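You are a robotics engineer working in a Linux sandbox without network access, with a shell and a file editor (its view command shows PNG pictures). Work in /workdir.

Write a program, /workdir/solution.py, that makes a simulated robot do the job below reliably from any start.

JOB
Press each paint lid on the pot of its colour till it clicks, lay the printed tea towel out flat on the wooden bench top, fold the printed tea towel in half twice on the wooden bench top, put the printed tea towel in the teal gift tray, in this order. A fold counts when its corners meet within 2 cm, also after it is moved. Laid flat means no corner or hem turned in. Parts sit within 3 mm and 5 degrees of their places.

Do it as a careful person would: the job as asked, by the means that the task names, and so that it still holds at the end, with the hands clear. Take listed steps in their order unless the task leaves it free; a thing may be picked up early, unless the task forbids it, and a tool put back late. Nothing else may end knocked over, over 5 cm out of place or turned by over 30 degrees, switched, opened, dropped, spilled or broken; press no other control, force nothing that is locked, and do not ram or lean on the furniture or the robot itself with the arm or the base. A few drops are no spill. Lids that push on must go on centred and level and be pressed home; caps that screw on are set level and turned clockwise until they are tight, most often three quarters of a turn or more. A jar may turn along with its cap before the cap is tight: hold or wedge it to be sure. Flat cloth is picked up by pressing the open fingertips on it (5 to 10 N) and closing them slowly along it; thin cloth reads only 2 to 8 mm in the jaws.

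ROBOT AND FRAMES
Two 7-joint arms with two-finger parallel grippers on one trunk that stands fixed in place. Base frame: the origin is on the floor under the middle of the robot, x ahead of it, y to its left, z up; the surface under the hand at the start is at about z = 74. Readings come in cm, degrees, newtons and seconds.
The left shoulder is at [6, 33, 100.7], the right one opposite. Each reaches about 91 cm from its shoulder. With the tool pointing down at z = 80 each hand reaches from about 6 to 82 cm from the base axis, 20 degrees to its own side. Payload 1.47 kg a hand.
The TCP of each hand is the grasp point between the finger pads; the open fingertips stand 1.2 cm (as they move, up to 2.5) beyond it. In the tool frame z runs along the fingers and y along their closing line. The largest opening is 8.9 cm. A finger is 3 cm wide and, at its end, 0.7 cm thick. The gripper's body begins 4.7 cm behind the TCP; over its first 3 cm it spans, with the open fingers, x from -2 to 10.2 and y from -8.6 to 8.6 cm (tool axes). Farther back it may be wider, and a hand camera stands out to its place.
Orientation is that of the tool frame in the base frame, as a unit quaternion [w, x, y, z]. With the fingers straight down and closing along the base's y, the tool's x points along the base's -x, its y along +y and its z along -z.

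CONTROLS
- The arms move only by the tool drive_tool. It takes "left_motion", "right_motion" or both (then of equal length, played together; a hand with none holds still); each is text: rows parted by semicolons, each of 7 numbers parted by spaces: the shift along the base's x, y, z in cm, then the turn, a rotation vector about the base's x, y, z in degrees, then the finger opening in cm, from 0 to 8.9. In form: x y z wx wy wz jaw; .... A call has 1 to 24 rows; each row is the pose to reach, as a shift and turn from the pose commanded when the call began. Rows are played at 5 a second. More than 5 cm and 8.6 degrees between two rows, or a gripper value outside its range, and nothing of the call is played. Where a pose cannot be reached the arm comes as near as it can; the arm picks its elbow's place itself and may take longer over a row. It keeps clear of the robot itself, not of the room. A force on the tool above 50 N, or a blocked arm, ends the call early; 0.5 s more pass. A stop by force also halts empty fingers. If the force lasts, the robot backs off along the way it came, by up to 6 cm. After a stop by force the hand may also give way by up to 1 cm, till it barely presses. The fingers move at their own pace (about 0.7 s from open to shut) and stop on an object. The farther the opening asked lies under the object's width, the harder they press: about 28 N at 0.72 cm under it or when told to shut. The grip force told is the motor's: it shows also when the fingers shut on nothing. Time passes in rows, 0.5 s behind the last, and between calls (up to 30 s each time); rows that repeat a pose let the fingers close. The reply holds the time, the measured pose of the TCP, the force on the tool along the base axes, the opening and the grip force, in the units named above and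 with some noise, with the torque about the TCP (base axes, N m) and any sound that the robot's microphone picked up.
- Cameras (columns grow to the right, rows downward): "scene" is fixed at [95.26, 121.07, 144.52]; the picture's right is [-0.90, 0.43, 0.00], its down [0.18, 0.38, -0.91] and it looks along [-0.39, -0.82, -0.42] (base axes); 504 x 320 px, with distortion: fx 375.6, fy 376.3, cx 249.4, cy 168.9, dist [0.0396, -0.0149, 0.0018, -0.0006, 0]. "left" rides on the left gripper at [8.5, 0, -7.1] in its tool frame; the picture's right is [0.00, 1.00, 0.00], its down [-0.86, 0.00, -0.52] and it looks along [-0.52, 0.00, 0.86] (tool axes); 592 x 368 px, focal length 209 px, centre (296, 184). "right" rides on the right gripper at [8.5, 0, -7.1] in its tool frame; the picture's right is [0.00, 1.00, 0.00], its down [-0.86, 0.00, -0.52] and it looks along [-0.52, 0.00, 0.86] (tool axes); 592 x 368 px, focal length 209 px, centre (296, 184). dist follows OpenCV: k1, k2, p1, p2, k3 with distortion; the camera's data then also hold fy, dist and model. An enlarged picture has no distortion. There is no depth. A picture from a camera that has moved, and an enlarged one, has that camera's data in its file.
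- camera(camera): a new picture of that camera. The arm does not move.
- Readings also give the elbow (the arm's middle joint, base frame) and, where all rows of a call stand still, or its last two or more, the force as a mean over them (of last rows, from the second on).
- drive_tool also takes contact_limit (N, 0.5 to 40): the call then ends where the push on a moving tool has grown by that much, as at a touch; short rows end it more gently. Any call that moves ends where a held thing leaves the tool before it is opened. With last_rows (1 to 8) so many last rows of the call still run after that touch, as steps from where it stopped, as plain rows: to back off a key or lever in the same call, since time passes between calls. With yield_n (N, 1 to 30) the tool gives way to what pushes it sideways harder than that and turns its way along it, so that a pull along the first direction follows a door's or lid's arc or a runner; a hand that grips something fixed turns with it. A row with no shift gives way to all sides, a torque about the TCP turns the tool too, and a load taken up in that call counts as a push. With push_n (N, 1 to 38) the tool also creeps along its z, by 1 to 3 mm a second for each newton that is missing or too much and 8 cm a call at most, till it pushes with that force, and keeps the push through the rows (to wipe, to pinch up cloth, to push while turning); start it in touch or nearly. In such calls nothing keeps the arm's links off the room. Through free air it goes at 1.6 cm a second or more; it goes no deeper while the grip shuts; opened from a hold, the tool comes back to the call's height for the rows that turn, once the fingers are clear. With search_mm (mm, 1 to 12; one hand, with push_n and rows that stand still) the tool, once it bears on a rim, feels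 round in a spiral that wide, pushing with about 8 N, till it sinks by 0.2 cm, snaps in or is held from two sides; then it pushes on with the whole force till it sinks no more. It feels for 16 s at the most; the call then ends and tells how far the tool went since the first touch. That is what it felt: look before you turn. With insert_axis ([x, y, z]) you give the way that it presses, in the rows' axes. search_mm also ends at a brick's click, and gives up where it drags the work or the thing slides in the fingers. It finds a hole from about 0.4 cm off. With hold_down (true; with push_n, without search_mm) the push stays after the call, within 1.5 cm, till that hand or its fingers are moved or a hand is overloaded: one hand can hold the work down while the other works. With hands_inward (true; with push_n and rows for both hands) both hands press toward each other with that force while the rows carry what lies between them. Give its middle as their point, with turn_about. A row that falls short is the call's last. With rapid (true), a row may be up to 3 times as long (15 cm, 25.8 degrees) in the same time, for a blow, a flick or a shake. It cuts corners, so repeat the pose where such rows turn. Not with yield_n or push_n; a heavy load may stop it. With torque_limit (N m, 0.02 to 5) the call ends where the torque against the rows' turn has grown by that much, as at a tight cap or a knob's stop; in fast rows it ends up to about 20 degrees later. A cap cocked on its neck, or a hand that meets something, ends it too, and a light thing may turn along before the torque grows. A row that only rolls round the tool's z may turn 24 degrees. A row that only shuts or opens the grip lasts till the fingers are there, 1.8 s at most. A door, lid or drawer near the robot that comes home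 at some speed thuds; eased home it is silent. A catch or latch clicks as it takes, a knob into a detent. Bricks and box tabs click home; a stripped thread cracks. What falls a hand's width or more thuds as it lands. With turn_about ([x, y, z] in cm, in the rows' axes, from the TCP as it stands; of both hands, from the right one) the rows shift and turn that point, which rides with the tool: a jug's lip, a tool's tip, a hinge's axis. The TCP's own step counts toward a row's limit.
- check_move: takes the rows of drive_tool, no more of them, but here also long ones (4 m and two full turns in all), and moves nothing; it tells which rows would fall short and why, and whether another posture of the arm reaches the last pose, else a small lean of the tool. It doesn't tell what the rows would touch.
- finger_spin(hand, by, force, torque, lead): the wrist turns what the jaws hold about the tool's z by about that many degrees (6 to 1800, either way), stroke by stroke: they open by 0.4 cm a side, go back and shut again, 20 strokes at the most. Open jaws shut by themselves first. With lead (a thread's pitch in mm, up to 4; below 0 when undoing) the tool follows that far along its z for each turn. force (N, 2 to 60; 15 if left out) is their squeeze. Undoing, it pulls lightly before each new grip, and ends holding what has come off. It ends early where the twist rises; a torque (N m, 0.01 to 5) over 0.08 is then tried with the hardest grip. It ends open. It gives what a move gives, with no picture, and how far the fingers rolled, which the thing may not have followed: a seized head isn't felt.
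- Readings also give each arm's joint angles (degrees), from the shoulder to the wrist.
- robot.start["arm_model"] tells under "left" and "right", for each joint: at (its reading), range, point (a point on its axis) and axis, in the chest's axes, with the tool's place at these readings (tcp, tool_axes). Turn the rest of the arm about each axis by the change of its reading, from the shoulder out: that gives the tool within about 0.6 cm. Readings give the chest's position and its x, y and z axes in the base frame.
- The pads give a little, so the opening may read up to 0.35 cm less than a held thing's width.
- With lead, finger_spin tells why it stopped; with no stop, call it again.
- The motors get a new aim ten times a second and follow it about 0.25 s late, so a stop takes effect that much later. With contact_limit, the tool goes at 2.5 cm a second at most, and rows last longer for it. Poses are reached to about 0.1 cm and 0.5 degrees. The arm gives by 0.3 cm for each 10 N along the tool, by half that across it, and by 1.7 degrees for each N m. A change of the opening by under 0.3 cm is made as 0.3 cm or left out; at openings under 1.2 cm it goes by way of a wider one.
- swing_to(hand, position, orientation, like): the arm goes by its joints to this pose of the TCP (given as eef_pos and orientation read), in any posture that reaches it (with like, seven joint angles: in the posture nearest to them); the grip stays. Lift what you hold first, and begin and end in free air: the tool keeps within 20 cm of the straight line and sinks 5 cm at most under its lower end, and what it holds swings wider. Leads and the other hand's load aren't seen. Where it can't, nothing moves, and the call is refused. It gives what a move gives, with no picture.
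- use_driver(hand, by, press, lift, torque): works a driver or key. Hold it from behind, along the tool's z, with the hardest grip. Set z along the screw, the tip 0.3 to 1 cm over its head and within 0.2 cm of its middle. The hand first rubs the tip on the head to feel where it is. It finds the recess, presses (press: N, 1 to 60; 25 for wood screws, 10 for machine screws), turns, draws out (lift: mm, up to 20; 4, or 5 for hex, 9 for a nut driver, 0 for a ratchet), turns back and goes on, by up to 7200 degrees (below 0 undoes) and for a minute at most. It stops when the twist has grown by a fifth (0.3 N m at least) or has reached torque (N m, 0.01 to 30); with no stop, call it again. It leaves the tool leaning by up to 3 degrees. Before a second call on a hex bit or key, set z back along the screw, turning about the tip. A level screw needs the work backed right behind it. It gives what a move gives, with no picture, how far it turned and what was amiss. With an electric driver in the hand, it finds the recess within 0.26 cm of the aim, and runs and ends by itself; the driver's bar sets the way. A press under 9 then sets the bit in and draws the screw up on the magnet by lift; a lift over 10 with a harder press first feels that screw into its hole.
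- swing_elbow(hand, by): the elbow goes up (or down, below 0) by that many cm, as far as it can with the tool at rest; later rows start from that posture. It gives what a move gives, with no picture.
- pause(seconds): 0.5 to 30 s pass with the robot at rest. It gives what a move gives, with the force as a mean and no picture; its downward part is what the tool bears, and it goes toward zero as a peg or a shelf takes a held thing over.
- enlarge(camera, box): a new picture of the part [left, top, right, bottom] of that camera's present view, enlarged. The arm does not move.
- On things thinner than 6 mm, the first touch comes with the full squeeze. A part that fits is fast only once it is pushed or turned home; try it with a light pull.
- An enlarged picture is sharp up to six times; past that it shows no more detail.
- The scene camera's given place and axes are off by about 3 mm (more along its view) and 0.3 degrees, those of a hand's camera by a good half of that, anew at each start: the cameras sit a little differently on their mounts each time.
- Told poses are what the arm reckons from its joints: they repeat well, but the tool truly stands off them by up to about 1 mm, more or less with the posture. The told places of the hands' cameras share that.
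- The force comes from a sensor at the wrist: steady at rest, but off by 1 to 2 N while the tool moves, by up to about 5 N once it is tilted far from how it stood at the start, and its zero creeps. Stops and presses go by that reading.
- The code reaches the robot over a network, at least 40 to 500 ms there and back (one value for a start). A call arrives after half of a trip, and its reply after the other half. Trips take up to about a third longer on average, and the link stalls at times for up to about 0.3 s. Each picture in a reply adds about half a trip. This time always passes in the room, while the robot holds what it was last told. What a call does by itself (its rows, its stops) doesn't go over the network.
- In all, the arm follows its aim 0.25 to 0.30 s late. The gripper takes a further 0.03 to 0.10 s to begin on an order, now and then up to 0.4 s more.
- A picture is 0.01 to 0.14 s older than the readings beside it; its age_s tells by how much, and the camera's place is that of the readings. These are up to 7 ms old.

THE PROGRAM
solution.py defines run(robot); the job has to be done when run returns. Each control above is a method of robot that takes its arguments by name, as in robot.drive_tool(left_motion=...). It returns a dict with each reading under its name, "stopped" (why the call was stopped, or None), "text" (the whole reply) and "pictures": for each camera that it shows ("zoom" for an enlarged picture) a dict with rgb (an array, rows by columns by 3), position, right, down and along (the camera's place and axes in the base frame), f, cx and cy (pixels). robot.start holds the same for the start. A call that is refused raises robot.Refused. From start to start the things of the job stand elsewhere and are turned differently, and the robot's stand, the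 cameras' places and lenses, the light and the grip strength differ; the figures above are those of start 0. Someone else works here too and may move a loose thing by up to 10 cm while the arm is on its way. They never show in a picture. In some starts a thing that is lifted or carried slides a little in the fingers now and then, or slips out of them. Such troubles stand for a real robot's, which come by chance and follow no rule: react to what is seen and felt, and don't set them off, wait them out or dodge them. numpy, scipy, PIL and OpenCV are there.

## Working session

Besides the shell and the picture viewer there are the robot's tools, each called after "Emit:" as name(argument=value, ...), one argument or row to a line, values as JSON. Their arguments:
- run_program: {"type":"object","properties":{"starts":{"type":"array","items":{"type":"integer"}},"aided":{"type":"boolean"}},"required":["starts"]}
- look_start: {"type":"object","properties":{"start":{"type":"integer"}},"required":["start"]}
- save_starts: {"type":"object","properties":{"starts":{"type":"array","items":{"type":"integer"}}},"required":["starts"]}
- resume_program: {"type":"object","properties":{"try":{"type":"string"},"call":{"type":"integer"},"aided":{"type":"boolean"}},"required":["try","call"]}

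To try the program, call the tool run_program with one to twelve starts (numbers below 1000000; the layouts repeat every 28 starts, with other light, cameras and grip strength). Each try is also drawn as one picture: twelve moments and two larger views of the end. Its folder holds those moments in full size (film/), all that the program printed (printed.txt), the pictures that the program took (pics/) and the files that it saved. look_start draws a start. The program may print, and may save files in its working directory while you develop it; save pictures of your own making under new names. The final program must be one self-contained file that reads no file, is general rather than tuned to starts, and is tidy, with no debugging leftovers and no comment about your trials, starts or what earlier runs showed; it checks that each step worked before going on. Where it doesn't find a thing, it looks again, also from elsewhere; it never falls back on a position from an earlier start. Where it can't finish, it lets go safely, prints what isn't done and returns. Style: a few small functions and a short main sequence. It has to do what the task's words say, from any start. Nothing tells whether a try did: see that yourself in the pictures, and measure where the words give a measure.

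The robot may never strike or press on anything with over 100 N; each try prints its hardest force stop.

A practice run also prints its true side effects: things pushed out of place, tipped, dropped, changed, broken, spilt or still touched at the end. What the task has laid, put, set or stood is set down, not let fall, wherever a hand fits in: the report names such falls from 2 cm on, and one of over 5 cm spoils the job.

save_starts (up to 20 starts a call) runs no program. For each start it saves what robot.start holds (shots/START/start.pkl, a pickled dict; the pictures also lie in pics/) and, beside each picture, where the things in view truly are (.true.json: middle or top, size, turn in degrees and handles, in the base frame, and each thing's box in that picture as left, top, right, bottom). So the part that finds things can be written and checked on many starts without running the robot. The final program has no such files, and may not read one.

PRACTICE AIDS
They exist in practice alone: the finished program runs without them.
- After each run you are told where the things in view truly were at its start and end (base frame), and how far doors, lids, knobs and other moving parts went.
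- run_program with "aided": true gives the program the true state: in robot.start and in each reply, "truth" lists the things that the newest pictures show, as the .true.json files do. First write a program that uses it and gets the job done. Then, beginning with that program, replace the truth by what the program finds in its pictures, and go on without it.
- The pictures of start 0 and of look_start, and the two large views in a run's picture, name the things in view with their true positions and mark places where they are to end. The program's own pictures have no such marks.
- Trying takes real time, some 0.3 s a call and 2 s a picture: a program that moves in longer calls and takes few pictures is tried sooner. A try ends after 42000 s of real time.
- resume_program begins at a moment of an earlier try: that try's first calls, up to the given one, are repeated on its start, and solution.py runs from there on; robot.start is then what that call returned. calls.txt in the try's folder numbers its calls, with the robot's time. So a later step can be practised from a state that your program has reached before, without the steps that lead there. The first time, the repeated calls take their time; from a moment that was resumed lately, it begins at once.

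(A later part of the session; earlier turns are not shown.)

```bash
cd /workdir && ls && wc -l src/*.py
```

```text
pics
runs
shots
solution.py
src
src_012
src_013
src_019
src_021
src_022
src_025
src_027
src_028
src_029
src_030
src_034
src_037
start0
tmp
tools
   196 src/base.py
   573 src/cloth.py
   130 src/clothsee.py
    61 src/dev.py
    31 src/devcloth.py
    89 src/dry.py
    17 src/e1.py
    57 src/e10.py
   115 src/e11.py
   114 src/e12.py
   119 src/e13.py
   152 src/e14.py
   121 src/e15.py
    10 src/e16.py
    19 src/e17.py
    35 src/e18.py
     9 src/e19.py
    18 src/e2.py
   114 src/e20.py
    12 src/e21.py
   132 src/e3.py
   167 src/e4.py
   107 src/e5.py
    22 src/e6.py
    26 src/e7.py
   289 src/e8.py
    24 src/e9.py
    58 src/geom.py
   163 src/lids.py
    92 src/lidsee.py
  3072 total
```

```bash
cd /workdir && cat src/cloth.py
```

```text
X, Y = np.eye(2)
FACING = {"left": 270.0, "right": 90.0}
CROSSWISE = {"left": 180.0, "right": 90.0}
BITES, GAP, HEM, INSET, LAYER = (3.0, 3.4, 3.8), 1.2, 2.1, 1.5, 0.13
LET_FALL = (1.3, 0, 0), (2, 0, 0), (2.7, 0, 0.1), (3.4, 0, 0.3), (3.4, 0, 0.8), (3.4, 0, 2), (3.4, 0, 3.2)
PAT_DOWN = (1.3, 0, 0), (2.3, 0, 0.5), (3.4, 0, 0.9), (3.4, 0, 0.9), (2.4, 1, 0.8), (1.4, 2, 0.2), (1.4, 2, 0), (1.4, 2, 1), (1.4, 2, 5.5)
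LEAVE = (1.3, 0, 0), (2, 0, 0.3), (2, 0, 1.5), (2, 0, 3.2)
Bite = collections.namedtuple("Bite", "xy out yaw")
Edge = collections.namedtuple("Edge", "way side layers left right")
Grip = collections.namedtuple("Grip", "yaw inset depth skew", defaults=(3.0, 0))
LOOSE_EDGES = [Edge(way, -1, 1, Grip(270, inset), Grip(yaw, 2.5)) for way, yaw in ((90, 90), (22, 270)) for inset in (2.5, 4.5)]
SINGLE_EDGE = Edge(90, -1, 1, Grip(270, 1.9), Grip(90, 1.9))
DOUBLE_EDGE = Edge(0, -1, 2, Grip(270, 2.0, 2.0, 90), Grip(270, 2.3, 2.3))
FOURFOLD_EDGE = Edge(0, 1, 4, Grip(270, 2.3, 2.2, 90), Grip(270, 2.6, 3.0))
SPINE = Edge(0, -1, 4, Grip(270, 3.0, 1.5), Grip(270, 3.0, 1.5))


def right_of(v):
    return vec(v[1], -v[0])


def way_of(ends):
    """The way from an edge's right end, which is given last, to its left one."""
    return unit(ends[0] - ends[1])


def raised(p, by):
    return p + vec(0, 0, by, 0, 0, 0)


def level_reach(hand, p, limit=63.8):
    """The pose, leaning as far as it takes to reach it, but so that both fingertips stay on one level."""
    way = toward(p[3]) * np.sign(toward(p[3]) @ (p[:2] - SHOULDER[hand][:2]))
    p = p.copy()
    for _ in range(15):
        if stretch(hand, p) > limit and way @ unit(p[:2] - SHOULDER[hand][:2]) > 0.3:
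            p += vec(0, 0, 0.04, 0, *(2 * way))
    return reachable(hand, p, limit + 0.4)


def levelled(poses, limit=63.8):
    """The poses within reach; a right hand that stands before the left one leans along with it, so that the wrists keep apart."""
    leaning = {h: level_reach(h, p, limit) for h, p in poses.items()}
    if len(poses) == 2 and poses["left"][0] > poses["right"][0] + 8:
        leaning["right"] = level_reach("right", poses["right"] + leaning["left"] - poses["left"], limit)
    return leaning


def abreast(middle, height, span, yaws=FACING, across=Y):
    """Poses for both hands; across points from the right one to the left one."""
    return {h: reachable(h, pose(middle + SIDE[h] * across * span / 2, TOP + height, yaws[h] + heading(across) - 90)) for h in HANDS}


def over(hand, xy, height, yaw=180.0):
    return {hand: reachable(hand, pose(xy, TOP + height, yaw))}


def apart(bot):
    return norm(bot.pose("left")[:3] - bot.pose("right")[:3])


def carry(bot, *stations, **options):
    """Takes the hands through the stations and makes sure that they got there."""
    stopped = bot.follow({h: [s[h] for s in stations] for h in stations[0]}, **options)["stopped"]
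    if stopped or bot.misses(stations[-1]):
        raise Setback(stopped or "a hand fell short")


class Bench:
    """The bench's near edge, the tray, and the middle of the free lane to the right of it."""

    def __init__(self, bot):
        self.bot = bot
        for xy in ((48, 25), (40, 40), (55, 30), (45, 15)):
            self.post = over("left", xy, 42)
            carry(bot, self.post, jaw=OPEN)
            pic = bot.look("left")
            if self.find_tray(pic):
                break
        else:
            raise Setback("the tray is not to be seen")
        self.post = over("left", (48, max(25, self.tray[1] + 2)), 42)
        self.lane = np.clip(0, self.tray[1] - 45, self.tray[1] - 39)
        scene = Scene(pic, TOP, ((10, self.lane - 5), (60, self.lane + 22)))
        self.edge = np.median(scene.xy[np.argmax(ndi.binary_opening(scene.wood, iterations=3) | scene.cloth, 0), 0, 0])
        self.area = vec(self.edge, self.lane - 27), vec(self.edge + 76, self.tray[1] + 24)

    def find_tray(self, *pics):
        """The tray is what shows teal both on the level of its rim and on that of its foot."""
        levels = [(Scene(pic, TOP), Scene(pic, TOP + TRAY_HEIGHT)) for pic in pics]
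        teal = ndi.binary_opening(np.any([foot.teal & rim.teal for foot, rim in levels], 0), iterations=2)
        if not teal.any():
            return False
        middle, size, angle = cv2.minAreaRect(np.float32(levels[0][0].xy[largest(ndi.binary_dilation(teal, iterations=20), teal) & teal]))
        log("TRAYSEEN", vec(*middle), vec(*size), angle, TRUTH.get("towel tray", {}).get("top"), TRUTH.get("towel tray", {}).get("yaw"))
        if abs(np.sort(size) - TRAY_SIZE).max() > 2.5:
            return False
        self.tray, self.tray_way = vec(*middle), toward(nearest_turn(angle + 90 * (size[1] > size[0]), 90, 180))
        return True

    def free(self, xy, margin):
        """Whether these places keep that far from the bench's edge and the tray's walls."""
        beyond_wall = (abs((xy - self.tray) @ np.array([right_of(self.tray_way), self.tray_way]).T) - TRAY_SIZE / 2).max(-1)
        return (abs(beyond_wall) > margin) & (xy > self.area[0] + margin - (2.5, 0)).all(-1)

    def has_room(self, bite, opening):
        middle, half = bite.xy + bite.out * opening / 2, toward(bite.yaw + 90) * (opening / 2 + 0.3)
        return self.free(np.linspace(middle - half, middle + half), 1.9).all()

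    def see(self, hand, around=None, radius=9, height=0.2, plain=0.0):
        if around is None:
            return Scene(self.bot.look(hand), TOP + height, self.area)
        return Scene(self.bot.look(hand), TOP + height, (np.maximum(around - radius, self.area[0]), around + radius), 0.1 if radius < 15 else 0.2, plain)

    def overview(self):
        carry(self.bot, self.post | over("right", (self.edge + 27, self.lane - 6.5), 38, 90), jaw=OPEN)
        self.bot.relax("right")
        self.find_tray(self.bot.look("left"))
        return self.see("right")

    def close_view(self, xy):
        carry(self.bot, self.post | over("right", xy, 22), jaw=OPEN)
        self.find_tray(self.bot.look("left"))
        scene = self.see("right", height=0.5)
        log("FOLDED", vec(*cv2.minAreaRect(np.float32(scene.points()))[1]), scene.area(), TW())
        return scene

    def ends_below(self, guesses, side, height, radius=9):
        """Each hand's close view of its end of an edge."""
        return np.array([self.see(h, guesses[i], radius, height, 0.01).ends(way_of(guesses), side)[i] for i, h in enumerate(HANDS)])


def above(bites, height):
    return levelled({h: pose(bite.xy, TOP + height, bite.yaw) for h, bite in bites.items()})


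def finger_loads(bot, hand, unloaded, spread):
    """The sum of the forces on the two fingertips, and by how much the outer one bears more."""
    force, torque = np.split(bot.wrench(hand) - unloaded, 2)
    torque = 100 * torque - np.cross(TIP * pointing(bot.pose(hand)), force)
    return force[2], 2 * torque[:2] @ right_of(spread) / (spread @ spread)


def stroke(bot, bites, jaws, thickness, base, force, heights=(8, 3.5, 1.5), balanced=False):
    """One fingertip holds the cloth down at the bite, while the other one, farther out and that much lower, goes through these openings."""
    def touching(h, jaw):
        height = bases[h] + drops[h] * (1 - min(jaw, 3) / 6)
        return pose(bites[h].xy + bites[h].out * jaw / 2, TOP + height, bites[h].yaw, -bites[h].out * np.degrees(drops[h] / max(jaw, 3)))

    def at(jaw):
        return {h: advance(touching(h, jaw) + leans[h], TIP - tip_length(jaw)) for h in bites}

    bases, drops = dict.fromkeys(bites, base + 0.05), dict.fromkeys(bites, thickness)
    hardest = {h: max((raised(touching(h, jaw), 2) for jaw in jaws), key=lambda p: stretch(h, p)) for h in bites}
    leans = {h: p - hardest[h] for h, p in levelled(hardest).items()}
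    carry(bot, *({h: reachable(h, raised(p, z), 64.2) for h, p in at(jaws[0]).items()} for z in heights), jaw=jaws[0])
    unloaded, now = {h: bot.wrench(h) for h in bites}, at(jaws[0])
    carry(bot, now, step=0.4)
    for _ in range(6):
        loads = {h: finger_loads(bot, h, unloaded[h], bite.out * (jaws[0] + 0.7)) for h, bite in bites.items()}
        log("LOAD", *[vec(*loads[h], drops[h], bases[h]) for h in bites])
        if all(press > 0.6 * force - 2.7 and (not balanced or press - abs(excess - 1) > 0.55 * force) for press, excess in loads.values()):
            break
        for h, (press, excess) in loads.items():
            tilt = 0.12 * np.clip((1 - excess) / press, -1, 1) if balanced and press > 3 else 0
            drops[h] += tilt
            bases[h] += np.clip((press - force) / 18, -force / 25, 0.6) - tilt / 2
        bot.play({h: [[*motion(now[h], p), jaws[0]]] for h, p in at(jaws[0]).items()})
        now = at(jaws[0])
    log("PRESS")
    if max(loads.values())[0] > 35:
        raise Setback("the fingers stand on something")
    bot.play({h: [[*motion(now[h], at(jaw)[h]), jaw] for jaw in jaws] for h in bites})


def pinch(bot, bench, bites, opening, thickness, base=0.0, force=7):
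    """Ploughs the cloth up against the inner fingertip and lifts it. Returns whether the fingers hold any."""
    if not all(bench.has_room(bite, opening) for bite in bites.values()):
        raise Setback("no room for the fingers")
    stroke(bot, bites, (*np.arange(opening, 1.3, -0.5), 0), thickness, base, force)
    bot.follow({h: [p] for h, p in above(bites, 2.7 + thickness).items()}, step=1.5)
    return all(0.15 < bot.width(h) < 2.5 for h in bites)


def release(bot, outs, steps):
    """Opens outward only, so that the hem between the fingers falls that way; steps give opening, advance and rise."""
    rows = {}
    for h, out in outs.items():
        way, back = rotation(bot.pose(h)).apply([[0, 1, 0], [0, 0, -1]])
        way, back = way * np.sign(way[:2] @ out), back if back[0] < 0 else vec(0, 0, 1)
        rows[h] = [[*(way * jaw / 2 + vec(*out, 0) * ahead + back * max(rise, -way[2] * jaw)), 0, 0, 0, jaw] for jaw, ahead, rise in steps]
    bot.play(rows)


def grip_spots(bench, scene, hand):
    points = scene.xy[ndi.distance_transform_edt(scene.cloth) * scene.cell > 2.6]
    return points[bench.free(points, 5.2) & (abs(norm(points - SHOULDER[hand][:2]) - 49) < 29) & (SIDE[hand] * (points[:, 1] - bench.lane) > -20)]


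def take_anywhere(bot, bench, scene, hand, away_from):
    """Pinches the top layer as far from that point as the hand can."""
    spots = grip_spots(bench, scene, hand)
    if not len(spots):
        raise Setback("the towel is out of reach")
    spot = spots[np.argmax(norm(spots - away_from))]
    yaw = heading(spot - SHOULDER[hand][:2]) + 180
    if stretch(hand, pose(spot, TOP + 3)) < 63.8:
        yaw = nearest_turn(heading(spot - away_from) + 90, 180, 180)
    out = toward(nearest_turn(yaw + 90, heading(spot - scene.points().mean(0)), 180))
    for opening, *touch in ((4.0, 0, 0.3, 7), (6.0, 0.25, 0, 12)):
        if pinch(bot, bench, {hand: Bite(spot - out * opening / 2, out, yaw)}, opening, *touch):
            return
    raise Setback("the fingers did not get the towel")


def take_corner(bot, bench, hand, corner, depth, yaw):
    bite = Bite(corner.xy + corner.short * INSET + corner.long * depth, -corner.long, nearest_turn(heading(corner.short), yaw, 180))
    held = bench.has_room(bite, depth + GAP) and pinch(bot, bench, {hand: bite}, depth + GAP, LAYER)
    zoom(bot, [hand], "corner")
    return held


def drop_end(bot, hand):
    carry(bot, over(hand, bot.pose(hand), 2.5, bot.pose(hand)[3]), step=3)
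    bot.play({hand: [[0, 0, rise, 0, 0, 0, 3.5] for rise in (0, 3, 7)]})


def fetch(bot, bench):
    """The left hand brings the towel into the lane. Returns the right hand's view of it and where it was let go."""
    for offset in (8, -12, 24):
        carry(bot, over("left", bench.tray + (15, offset), 30, 270) | over("right", (bench.edge + 22, bench.lane - 32), 30, 90))
        scene = bench.see("left", height=2)
        if len(grip_spots(bench, scene, "left")):
            break
    take_anywhere(bot, bench, scene, "left", scene.points().mean(0) + (10, 10))
    end = vec(bench.edge + 50, bench.lane + 22)
    carry(bot, over("left", bot.pose("left")[:2] - (4, 4), 36), over("left", (bench.edge + 5, bench.lane + 2), 46))
    carry(bot, over("left", end, 8), step=3.5)
    drop_end(bot, "left")
    carry(bot, bench.post | over("right", (bench.edge + 20, bench.lane + 3), 23, 90), jaw=OPEN)
    bot.relax("right")
    scene = bench.see("right")
    log("FETCHED", TW())
    return scene, end


def trail(bot, bench, scene, away_from):
    """The right hand drags the towel up over the bench's edge, so that a corner comes last. Returns how far it went."""
    start, end = vec(bench.edge - 5, min(bench.lane + 10, 0)), vec(bench.edge + 57, bench.lane - 13)
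    take_anywhere(bot, bench, scene, "right", away_from)
    carry(bot, over("right", bot.pose("right"), 15), over("right", (bench.edge + 13, bench.lane), 50), over("right", start, 58))
    carry(bot, over("right", start, 44), over("right", (start + end) / 2, 20), over("right", end, 8), over("right", end - (17, 9), 17), step=4.2)
    bot.relax("right")
    return start, end


def take_tip(bot, bench, start, end):
    """The left hand takes the trailing corner, if that is far enough from the right one. Returns how far."""
    for depth in BITES:
        carry(bot, over("left", start + (17, 0), 23, 270), jaw=OPEN)
        scene = bench.see("left", start + (17, -7), 22)
        if scene.area() < 10:
            return 0
        tip = scene.farthest(start - end)
        inward = unit(scene.points()[norm(scene.points() - tip) < 8].mean(0) - tip)
        seen = [c for c in scene.corners() if norm(c.xy - tip) < 4]
        log("TIP", depth, norm(tip - end), [(np.round(c.xy, 1).tolist(), round(c.flaw, 2)) for c in scene.corners(1)], bot.width("right"), DIST(bot.pose("right")), DIST(vec(*tip, TOP)))
        if norm(tip - end) < 42:
            return 0
        if take_corner(bot, bench, "left", seen[0] if seen else Corner(tip - right_of(inward) * INSET, inward, right_of(inward), 1), depth, 240):
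            return norm(tip - end)
    return 0


def take_diagonal(bot, bench, scene):
    """Returns a span that the hands can spread to."""
    scene, end = (scene, scene.points().mean(0)) if len(grip_spots(bench, scene, "right")) else fetch(bot, bench)
    for _ in range(4):
        start, end = trail(bot, bench, scene, end)
        length = take_tip(bot, bench, start, end)
        if length:
            return min(length - 2.5, 44)
        carry(bot, bench.post | over("right", end - (10, 0), 6), jaw={"left": OPEN})
        drop_end(bot, "right")
        scene = bench.overview()
    raise Setback("no two opposite corners found")


def lay_diagonal(bot, bench, span):
    """Laid down by its diagonal the towel shows its other corners. The right hand lets go."""
    near = vec(max(bench.edge + 6, 29), bench.lane + 20 - span / 2)
    carry(bot, abreast(near + (20, 0), 39, span, CROSSWISE), abreast(near + (36, 0), 37, span, CROSSWISE))
    carry(bot, *(abreast(near + (x, 0), z, span, CROSSWISE) for x, z in ((20, 20), (6, 7), (0, 4.5))), step=4)
    bot.play({"right": [[0, 0, rise, 0, 0, 0, 3.5] for rise in (0, 3, 7)]})


def find_ear(bot, bench):
    """The corner next to the one in the left hand, if it lies open."""
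    hold = bot.pose("left")[:2]
    carry(bot, over("right", hold + (24, -19), 24, 90), jaw=OPEN)
    scene = bench.see("right", hold + (28, -12), 22)
    points = scene.points()
    ear = points[np.argmax(points @ toward(25) - 3 * (norm(points - hold) - SHORT).clip(0))]
    short = unit(hold - ear)
    log("EARS", ear, norm(hold - ear), [(np.round(c.xy, 1).tolist(), round(c.flaw, 2), round(heading(c.short) - heading(short))) for c in scene.corners(1)], DIST(bot.pose("left")), DIST(vec(*ear, TOP)))
    seen = [c for c in scene.corners() if norm(c.xy - ear) < 6 and c.short @ short > 0.6]
    if norm(ear - hold) > 23 - 2 * bool(seen):
        return seen[0] if seen else Corner(ear, -right_of(short), short, 1)


def take_ear(bot, bench, span):
    """The right hand changes from the diagonal to the short edge."""
    for again in (False, True):
        if again:
            take_anywhere(bot, bench, bench.see("right"), "right", bot.pose("left")[:2])
        lay_diagonal(bot, bench, max(apart(bot), span - 3) if again else span)
        for depth in BITES:
            ear = find_ear(bot, bench)
            if not ear:
                break
            if take_corner(bot, bench, "right", ear, depth, 160):
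                return
    raise Setback("the fingers did not get the corner")


def pull_taut(bot, bench, yaws, limit):
    """Returns the span at which the held edge is taut, and how it twists the left hand."""
    middle, span = vec(bench.edge + 14, bench.lane + 2), np.clip(apart(bot), 23, 26)
    carry(bot, abreast(middle, 27, span, yaws))
    slack, twist = bot.force("left")[1], bot.state["left_ft_torque"][2]
    while span < limit and slack - bot.force("left")[1] < 4:
        span += 2.5 if span < 27 else 1.2
        carry(bot, abreast(middle, 27, span, yaws))
    log("NOTE U%.1f/%.1f/%.2f" % (span, slack - bot.force("left")[1], bot.state["left_ft_torque"][2] - twist))
    return min(span, limit, SHORT - 2 * INSET), bot.state["left_ft_torque"][2] - twist


class Hold:
    """The way both hands hold an edge of the towel, and where they have to be for any other place of it."""

    def __init__(self, edge, ends, deeper=0.0):
        self.edge, self.ends, self.deeper = edge, ends, deeper
        self.length = norm(ends[0] - ends[1])
        self.bites = self.bites_for(ends.mean(0), way_of(ends), edge.side)

    def bites_for(self, middle, across, side):
        """Side is 1 or -1 for an edge that lies facing to the right or left of its way, and 0 for one that the towel hangs from."""
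        bites, turn = {}, nearest_turn(heading(across), self.edge.way) - 90
        for h, grip in zip(HANDS, self.edge[-2:]):
            ways = np.array([side * right_of(across), SIDE[h] * across])
            out = toward(grip.skew) @ ways
            xy = middle + (-grip.depth, self.length / 2 - grip.inset) @ ways - out * self.deeper
            bites[h] = Bite(xy, out, grip.yaw + turn + side * SIDE[h] * grip.skew)
        return bites

    def poses(self, middle, across, side, height):
        return {h: reachable(h, pose(bite.xy, TOP + height, bite.yaw), 62.2) for h, bite in self.bites_for(middle, across, side).items()}

    def lifted(self, back, height, flat=1):
        across = way_of(self.ends)
        return self.poses(self.ends.mean(0) - self.edge.side * right_of(across) * back, across, self.edge.side * flat, height)

    def possible(self, bench):
        return (way_of(self.ends) @ toward(self.edge.way) > 0.85 and 15.5 < norm(self.bites["left"].xy - self.bites["right"].xy) < SHORT
                and all(bench.has_room(bite, BITES[0] + GAP) and 22.5 < norm(bite.xy - SHOULDER[h][:2]) < 77 for h, bite in self.bites.items()))


def close_on(bot, bench, hold):
    """Returns whether all layers came up with the fingers."""
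    thickness, force = {1: (LAYER, 7), 2: (0.21, 13), 4: (0.42, V.get('force', 13))}[hold.edge.layers]
    opening = max(toward(grip.skew) @ (grip.depth, grip.inset) for grip in hold.edge[-2:]) + hold.deeper + GAP
    stroke(bot, hold.bites, (*np.arange(opening, 1.3, -0.5), 0), thickness, 0, force, (5.5, 3, 1.5), hold.edge.layers > 1)
    if hold.edge.layers == 1:
        carry(bot, above(hold.bites, 2.8), step=1.5)
        return min(map(bot.width, HANDS)) > 0.15
    far = np.argmax(hold.ends[:, 0])
    zoom(bot, [HANDS[far]], "shut")
    log("SHUT", bot.pose(HANDS[far])[:3], TW())
    if hold.edge == V["spine"]:
        carry(bot, hold.lifted(0, 2.5), hold.lifted(0, 6.5), step=2)
        return bot.width("left") > 0.29 and bot.width("right") > 0.15
    carry(bot, hold.lifted(0, 2.5), hold.lifted(7, 6.5, 0.45 if hold.edge.layers == 2 else 1), step=2)
    behind = bench.see(HANDS[far], hold.ends[far], 12).cover(hold.ends[far] - 2 * X, 4)
    log("BEHIND", behind)
    return min(map(bot.width, HANDS)) > 0.15 and behind < 0.06


def take_edge(bot, bench, scene, edge):
    """Lifts all layers of the edge by its two ends."""
    hold = Hold(edge, scene.ends(scene.axis(toward(edge.way)), edge.side))
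    for deeper in (0, 0.4, 0.8):
        carry(bot, above(hold.bites, 10), jaw=OPEN)
        hold = Hold(edge, bench.ends_below(hold.ends, edge.side, 0.4 if edge.layers == 1 else 1.1), deeper)
        log("ENDS", edge.layers, deeper, *hold.ends, TW())
        if not hold.possible(bench):
            raise Setback("the edge is out of shape")
        held = close_on(bot, bench, hold)
        zoom(bot, HANDS, "edge")
        log("HELD", held, *[bot.width(h) for h in HANDS], *[bot.pose(h)[:3] for h in HANDS], TW())
        if held:
            return hold
        carry(bot, hold.lifted(-0.3, 2), hold.lifted(-0.5, 0.3 + 0.1 * edge.layers), step=1.5)
        release(bot, {h: bite.out for h, bite in hold.bites.items()}, LET_FALL)
    raise Setback("the fingers did not get the whole edge")


def set_down(bot, goal, out):
    carry(bot, *({h: p + vec(*(-back * out), rise, 0, 0, 0) for h, p in goal.items()} for back, rise in ((2, 3), (0, 1.2), (0, 0.4), (0, 0))), step=2.5)


def comb_out(bot, bench, yaws, span):
    """Hangs the towel in front of the bench, draws it up over the edge and lays it down at full length."""
    length, tail = LONG - HEM, vec(max(bench.edge + 4, 27), bench.lane)
    too_far = norm(tail + (LONG, span / 2) - SHOULDER["left"][:2]) - 80
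    tail[1] += np.clip(too_far, 0, 2)
    way = toward(np.clip(1.5 * (too_far - 4), 0, 4.5))
    grip = span, yaws, -right_of(way)
    front, end = tail - way * (tail[0] - bench.edge + 5), tail + way * length
    carry(bot, abreast(front + (15, 2), 30, span - 1, {h: (bot.pose(h)[3] + yaws[h]) / 2 for h in HANDS}), abreast(front, LONG + 2, *grip))
    carry(bot, *(abreast(xy, z, *grip) for xy, z in ((front, LONG - 10), (front + 31 * way, 7), (end - 6 * way, 4))), step=3.8)
    set_down(bot, {h: p - vec(*(2.7 * way), 0, 0, 0, 0) for h, p in abreast(end + 2.7 * way, 0.85, *grip).items()}, way)
    release(bot, dict.fromkeys(HANDS, way), PAT_DOWN)
    log("COMBED", tail, TW())


def loose_edge(bench, scene):
    """A short edge that the hands can take, with an end that the print shows to be a corner."""
    for edge in LOOSE_EDGES if scene.area() > 0.62 * LONG * SHORT else ():
        across = scene.axis(toward(edge.way))
        ends = scene.ends(across)
        known = any(norm(c.xy - end) < 3 and abs(c.short @ across) > 0.8 for c in scene.corners(0.6) for end in ends)
        if known and Hold(edge, ends).possible(bench):
            return edge


def spread(bot, bench, scene, edge):
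    """Combs the towel out by this loose edge, or else by a short edge that is first found in the heap."""
    if edge:
        take_edge(bot, bench, scene, edge)
        yaws = {"left": edge.left.yaw, "right": edge.right.yaw}
        comb_out(bot, bench, yaws, pull_taut(bot, bench, yaws, SHORT - edge.left.inset - edge.right.inset)[0])
    else:
        take_ear(bot, bench, take_diagonal(bot, bench, scene))
        span, twist = pull_taut(bot, bench, CROSSWISE, SHORT - 2)
        comb_out(bot, bench, FACING | {"left": 90 if twist < 0 and span > 25 else 270}, span)


def flatten(bot, bench):
    passes = 0
    for turn in range(14):
        scene = bench.overview()
        edge = passes < 3 and loose_edge(bench, scene)
        log("VIEW_flat", turn, scene.lies_flat(), edge and edge.way, scene.cloth.sum() * 0.04 / 1680, TW(), [(np.round(c.xy, 1).tolist(), round(c.flaw, 2)) for c in scene.corners(1)])
        if passes and scene.lies_flat() and Hold(SINGLE_EDGE, scene.ends(scene.axis(Y))).possible(bench):
            return scene
        LATE(bot)
        passes = passes + 1 if edge else 0
        try:
            spread(bot, bench, scene, edge)
        except Setback as trouble:
            log("SETBACK", trouble, [f.name for f in _tb.extract_tb(trouble.__traceback__)][1:])
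            let_go(bot, bench)
            passes *= 3
    raise Setback("the towel does not lie flat")


def lay_edge(bot, hold, middle, across, side, height, steps, iron=False):
    bites = hold.bites_for(middle, across, side)
    set_down(bot, hold.poses(middle, across, side, height), side * right_of(across))
    zoom(bot, HANDS, "down")
    log("DOWN", *[bot.pose(h)[:3] for h in HANDS], TW())
    release(bot, {h: bite.out for h, bite in bites.items()}, steps)
    zoom(bot, HANDS, "loose")
    log("LOOSE", TW())
    if iron:
        stroke(bot, {h: b._replace(xy=b.xy - 2.8 * b.out) for h, b in bites.items()}, np.arange(1.3, 6, 0.5), -0.12, height - 0.35, 7, (4, 1.5))
    carry(bot, hold.poses(middle, across, side, 5), hold.poses(middle, across, side, 10))
    bot.look("left"); bot.look("right")
    log("LAID", TW())


def turn_over(bot, bench, scene, edge, low, high, arc, level):
    """Lifts the edge toward the opposite one, whose middle is first drawn within these bounds. Returns the hold and the ends of the lower half."""
    ends = scene.ends(scene.axis(toward(edge.way)), -edge.side)
    across, hold = way_of(ends), take_edge(bot, bench, scene, edge)
    ends += ends.mean(0).clip(low, high) - ends.mean(0)
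    carry(bot, *(hold.poses(ends.mean(0) - right_of(across) * back, across, side, height) for back, height, side in arc), step=2.8)
    ends = bench.ends_below(ends, 1, level, 8.5)
    log("TAILS", *ends, norm(ends[0] - ends[1]) - hold.length, TW())
    if abs(norm(ends[0] - ends[1]) - hold.length) > 3:
        raise Setback("the lower half is out of shape")
    return hold, ends


def fold_along(bot, bench, scene):
    """Turns the near half over onto the far one."""
    arc = (29, 26, 0), (22, 20.5, 0), (14, 13, 0)
    hold, ends = turn_over(bot, bench, scene, SINGLE_EDGE, None, (max(bench.edge + 28, 55), bench.tray[1] - 40), arc, 0.4)
    ends += np.outer(V["beyond1"], right_of(way_of(ends)))
    middle, across = ends.mean(0), way_of(ends)
    carry(bot, hold.poses(middle - right_of(across) * 6, across, 1, 7), step=2.8)
    lay_edge(bot, hold, middle, across, 1, 0.95, PAT_DOWN)
    return bench.close_view(middle - X * LONG / 4)


def fold_across(bot, bench, scene):
    """Turns the left half over onto the right one."""
    arc = (25, 13, 0), (16, 12, 0), (10, 9, 0.4), (6, 7, 0.7)
    hold, ends = turn_over(bot, bench, scene, V["double"], (0, min(-12, bench.tray[1] - 37)), None, arc, 1.1)
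    across = way_of(ends)
    middle = ends[0] + across * (V["along2"] - hold.length / 2) + right_of(across) * V["beyond2"]
    lay_edge(bot, hold, middle, across, 1, 0.88, LET_FALL, V["iron"])
    return bench.close_view(middle + Y * SHORT / 4)


def put_in_tray(bot, bench, scene):
    """Lifts the folded towel by its last fold and draws it into the tray over the far wall."""
    hold, across = take_edge(bot, bench, scene, V["spine"]), bench.tray_way
    start, angle, far = hold.ends.mean(0), heading(way_of(hold.ends)), right_of(across)
    way = (0, 0, 11), (0, 0.05, 17), (0.1, 0.3, 21), (0.5, 0.7, 22), (1, 1, 22)
    carry(bot, *(hold.poses(start + (bench.tray + 11.5 * far - start) * gone, toward(angle + (90 - angle) * turned), -1, z) for gone, turned, z in way), step=3.5)
    bot.look("scene"); bot.look("left"); bot.look("right"); log("HUNG", TW())
    descent = (11.5, 17.5), (6, 16), (1.5, 12.5), (-2, 8), (-4.5, 5.5)
    carry(bot, *(hold.poses(bench.tray + far * ahead, across, -1, z) for ahead, z in descent), step=2)
    lay_edge(bot, hold, bench.tray - 8.2 * far, across, -1, 1.1, LEAVE)


def let_go(bot, bench):
    """Lays down in the lane whatever the hands still hold, and lifts them clear."""
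    for h in HANDS:
        bot.relax(h)
    holding = [h for h in HANDS if bot.jaw[h] == 0 and bot.width(h) > 0.08]
    if holding and max(bot.pose(h)[2] for h in holding) > TOP + 8:
        middle = np.mean([bot.pose(h)[:2] for h in HANDS], 0)
        spread = {h: (bot.pose(h)[:2] - middle) * min(1, 45 / apart(bot)) for h in HANDS}
        bot.follow({h: [reachable(h, pose(vec(bench.edge + ahead, bench.lane + 3) + spread[h], TOP + height, bot.pose(h)[3]))
                        for ahead, height in ((16, 42), (36, 25), (36, 5))] for h in HANDS})
    bot.fingers(HANDS, 4)
    for h in sorted(HANDS, key=lambda h: -bot.pose(h)[0]):
        clear = raised(bot.pose(h), max(0, TOP + 14 - bot.pose(h)[2]))
        bot.go(h, *(reachable(h, clear + vec(0, SIDE[h] * aside, 0, 0, 0, 0)) for aside in (0, 10)))


V.update(double=DOUBLE_EDGE, spine=SPINE, iron=True)


def pack_towel(bot, bench, scene=None):
    scene = scene or flatten(bot, bench)
    finish(bot, bench, fold_along(bot, bench, scene))


def practise(bot, bench, scene):
    hold = Hold(FOURFOLD_EDGE, scene.ends(scene.axis(X), 1))
    carry(bot, above(hold.bites, 10), jaw=OPEN)
    hold = Hold(FOURFOLD_EDGE, bench.ends_below(hold.ends, 1, 1.1))
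    log("ENDS", 4, 0, *hold.ends, TW())
    held = close_on(bot, bench, hold)
    zoom(bot, HANDS, "edge")
    log("HELD", held, *[bot.width(h) for h in HANDS], *[bot.pose(h)[:3] for h in HANDS], TW())
    lay_edge(bot, hold, hold.ends.mean(0), way_of(hold.ends), 1, 0.75, LET_FALL, True)
    return bench.close_view(hold.ends.mean(0) + Y * SHORT / 4)


def finish(bot, bench, scene):
    scene = fold_across(bot, bench, scene)
    if not V["iron"]:
        scene = practise(bot, bench, scene)
    V["force"] = 8
    put_in_tray(bot, bench, scene)
    carry(bot, over("left", bench.tray + (0, 2), 22, 270) | over("right", (bench.edge + 20, bench.lane - 5), 24), jaw=OPEN)
    bot.look("left"); log("END", TW())
```

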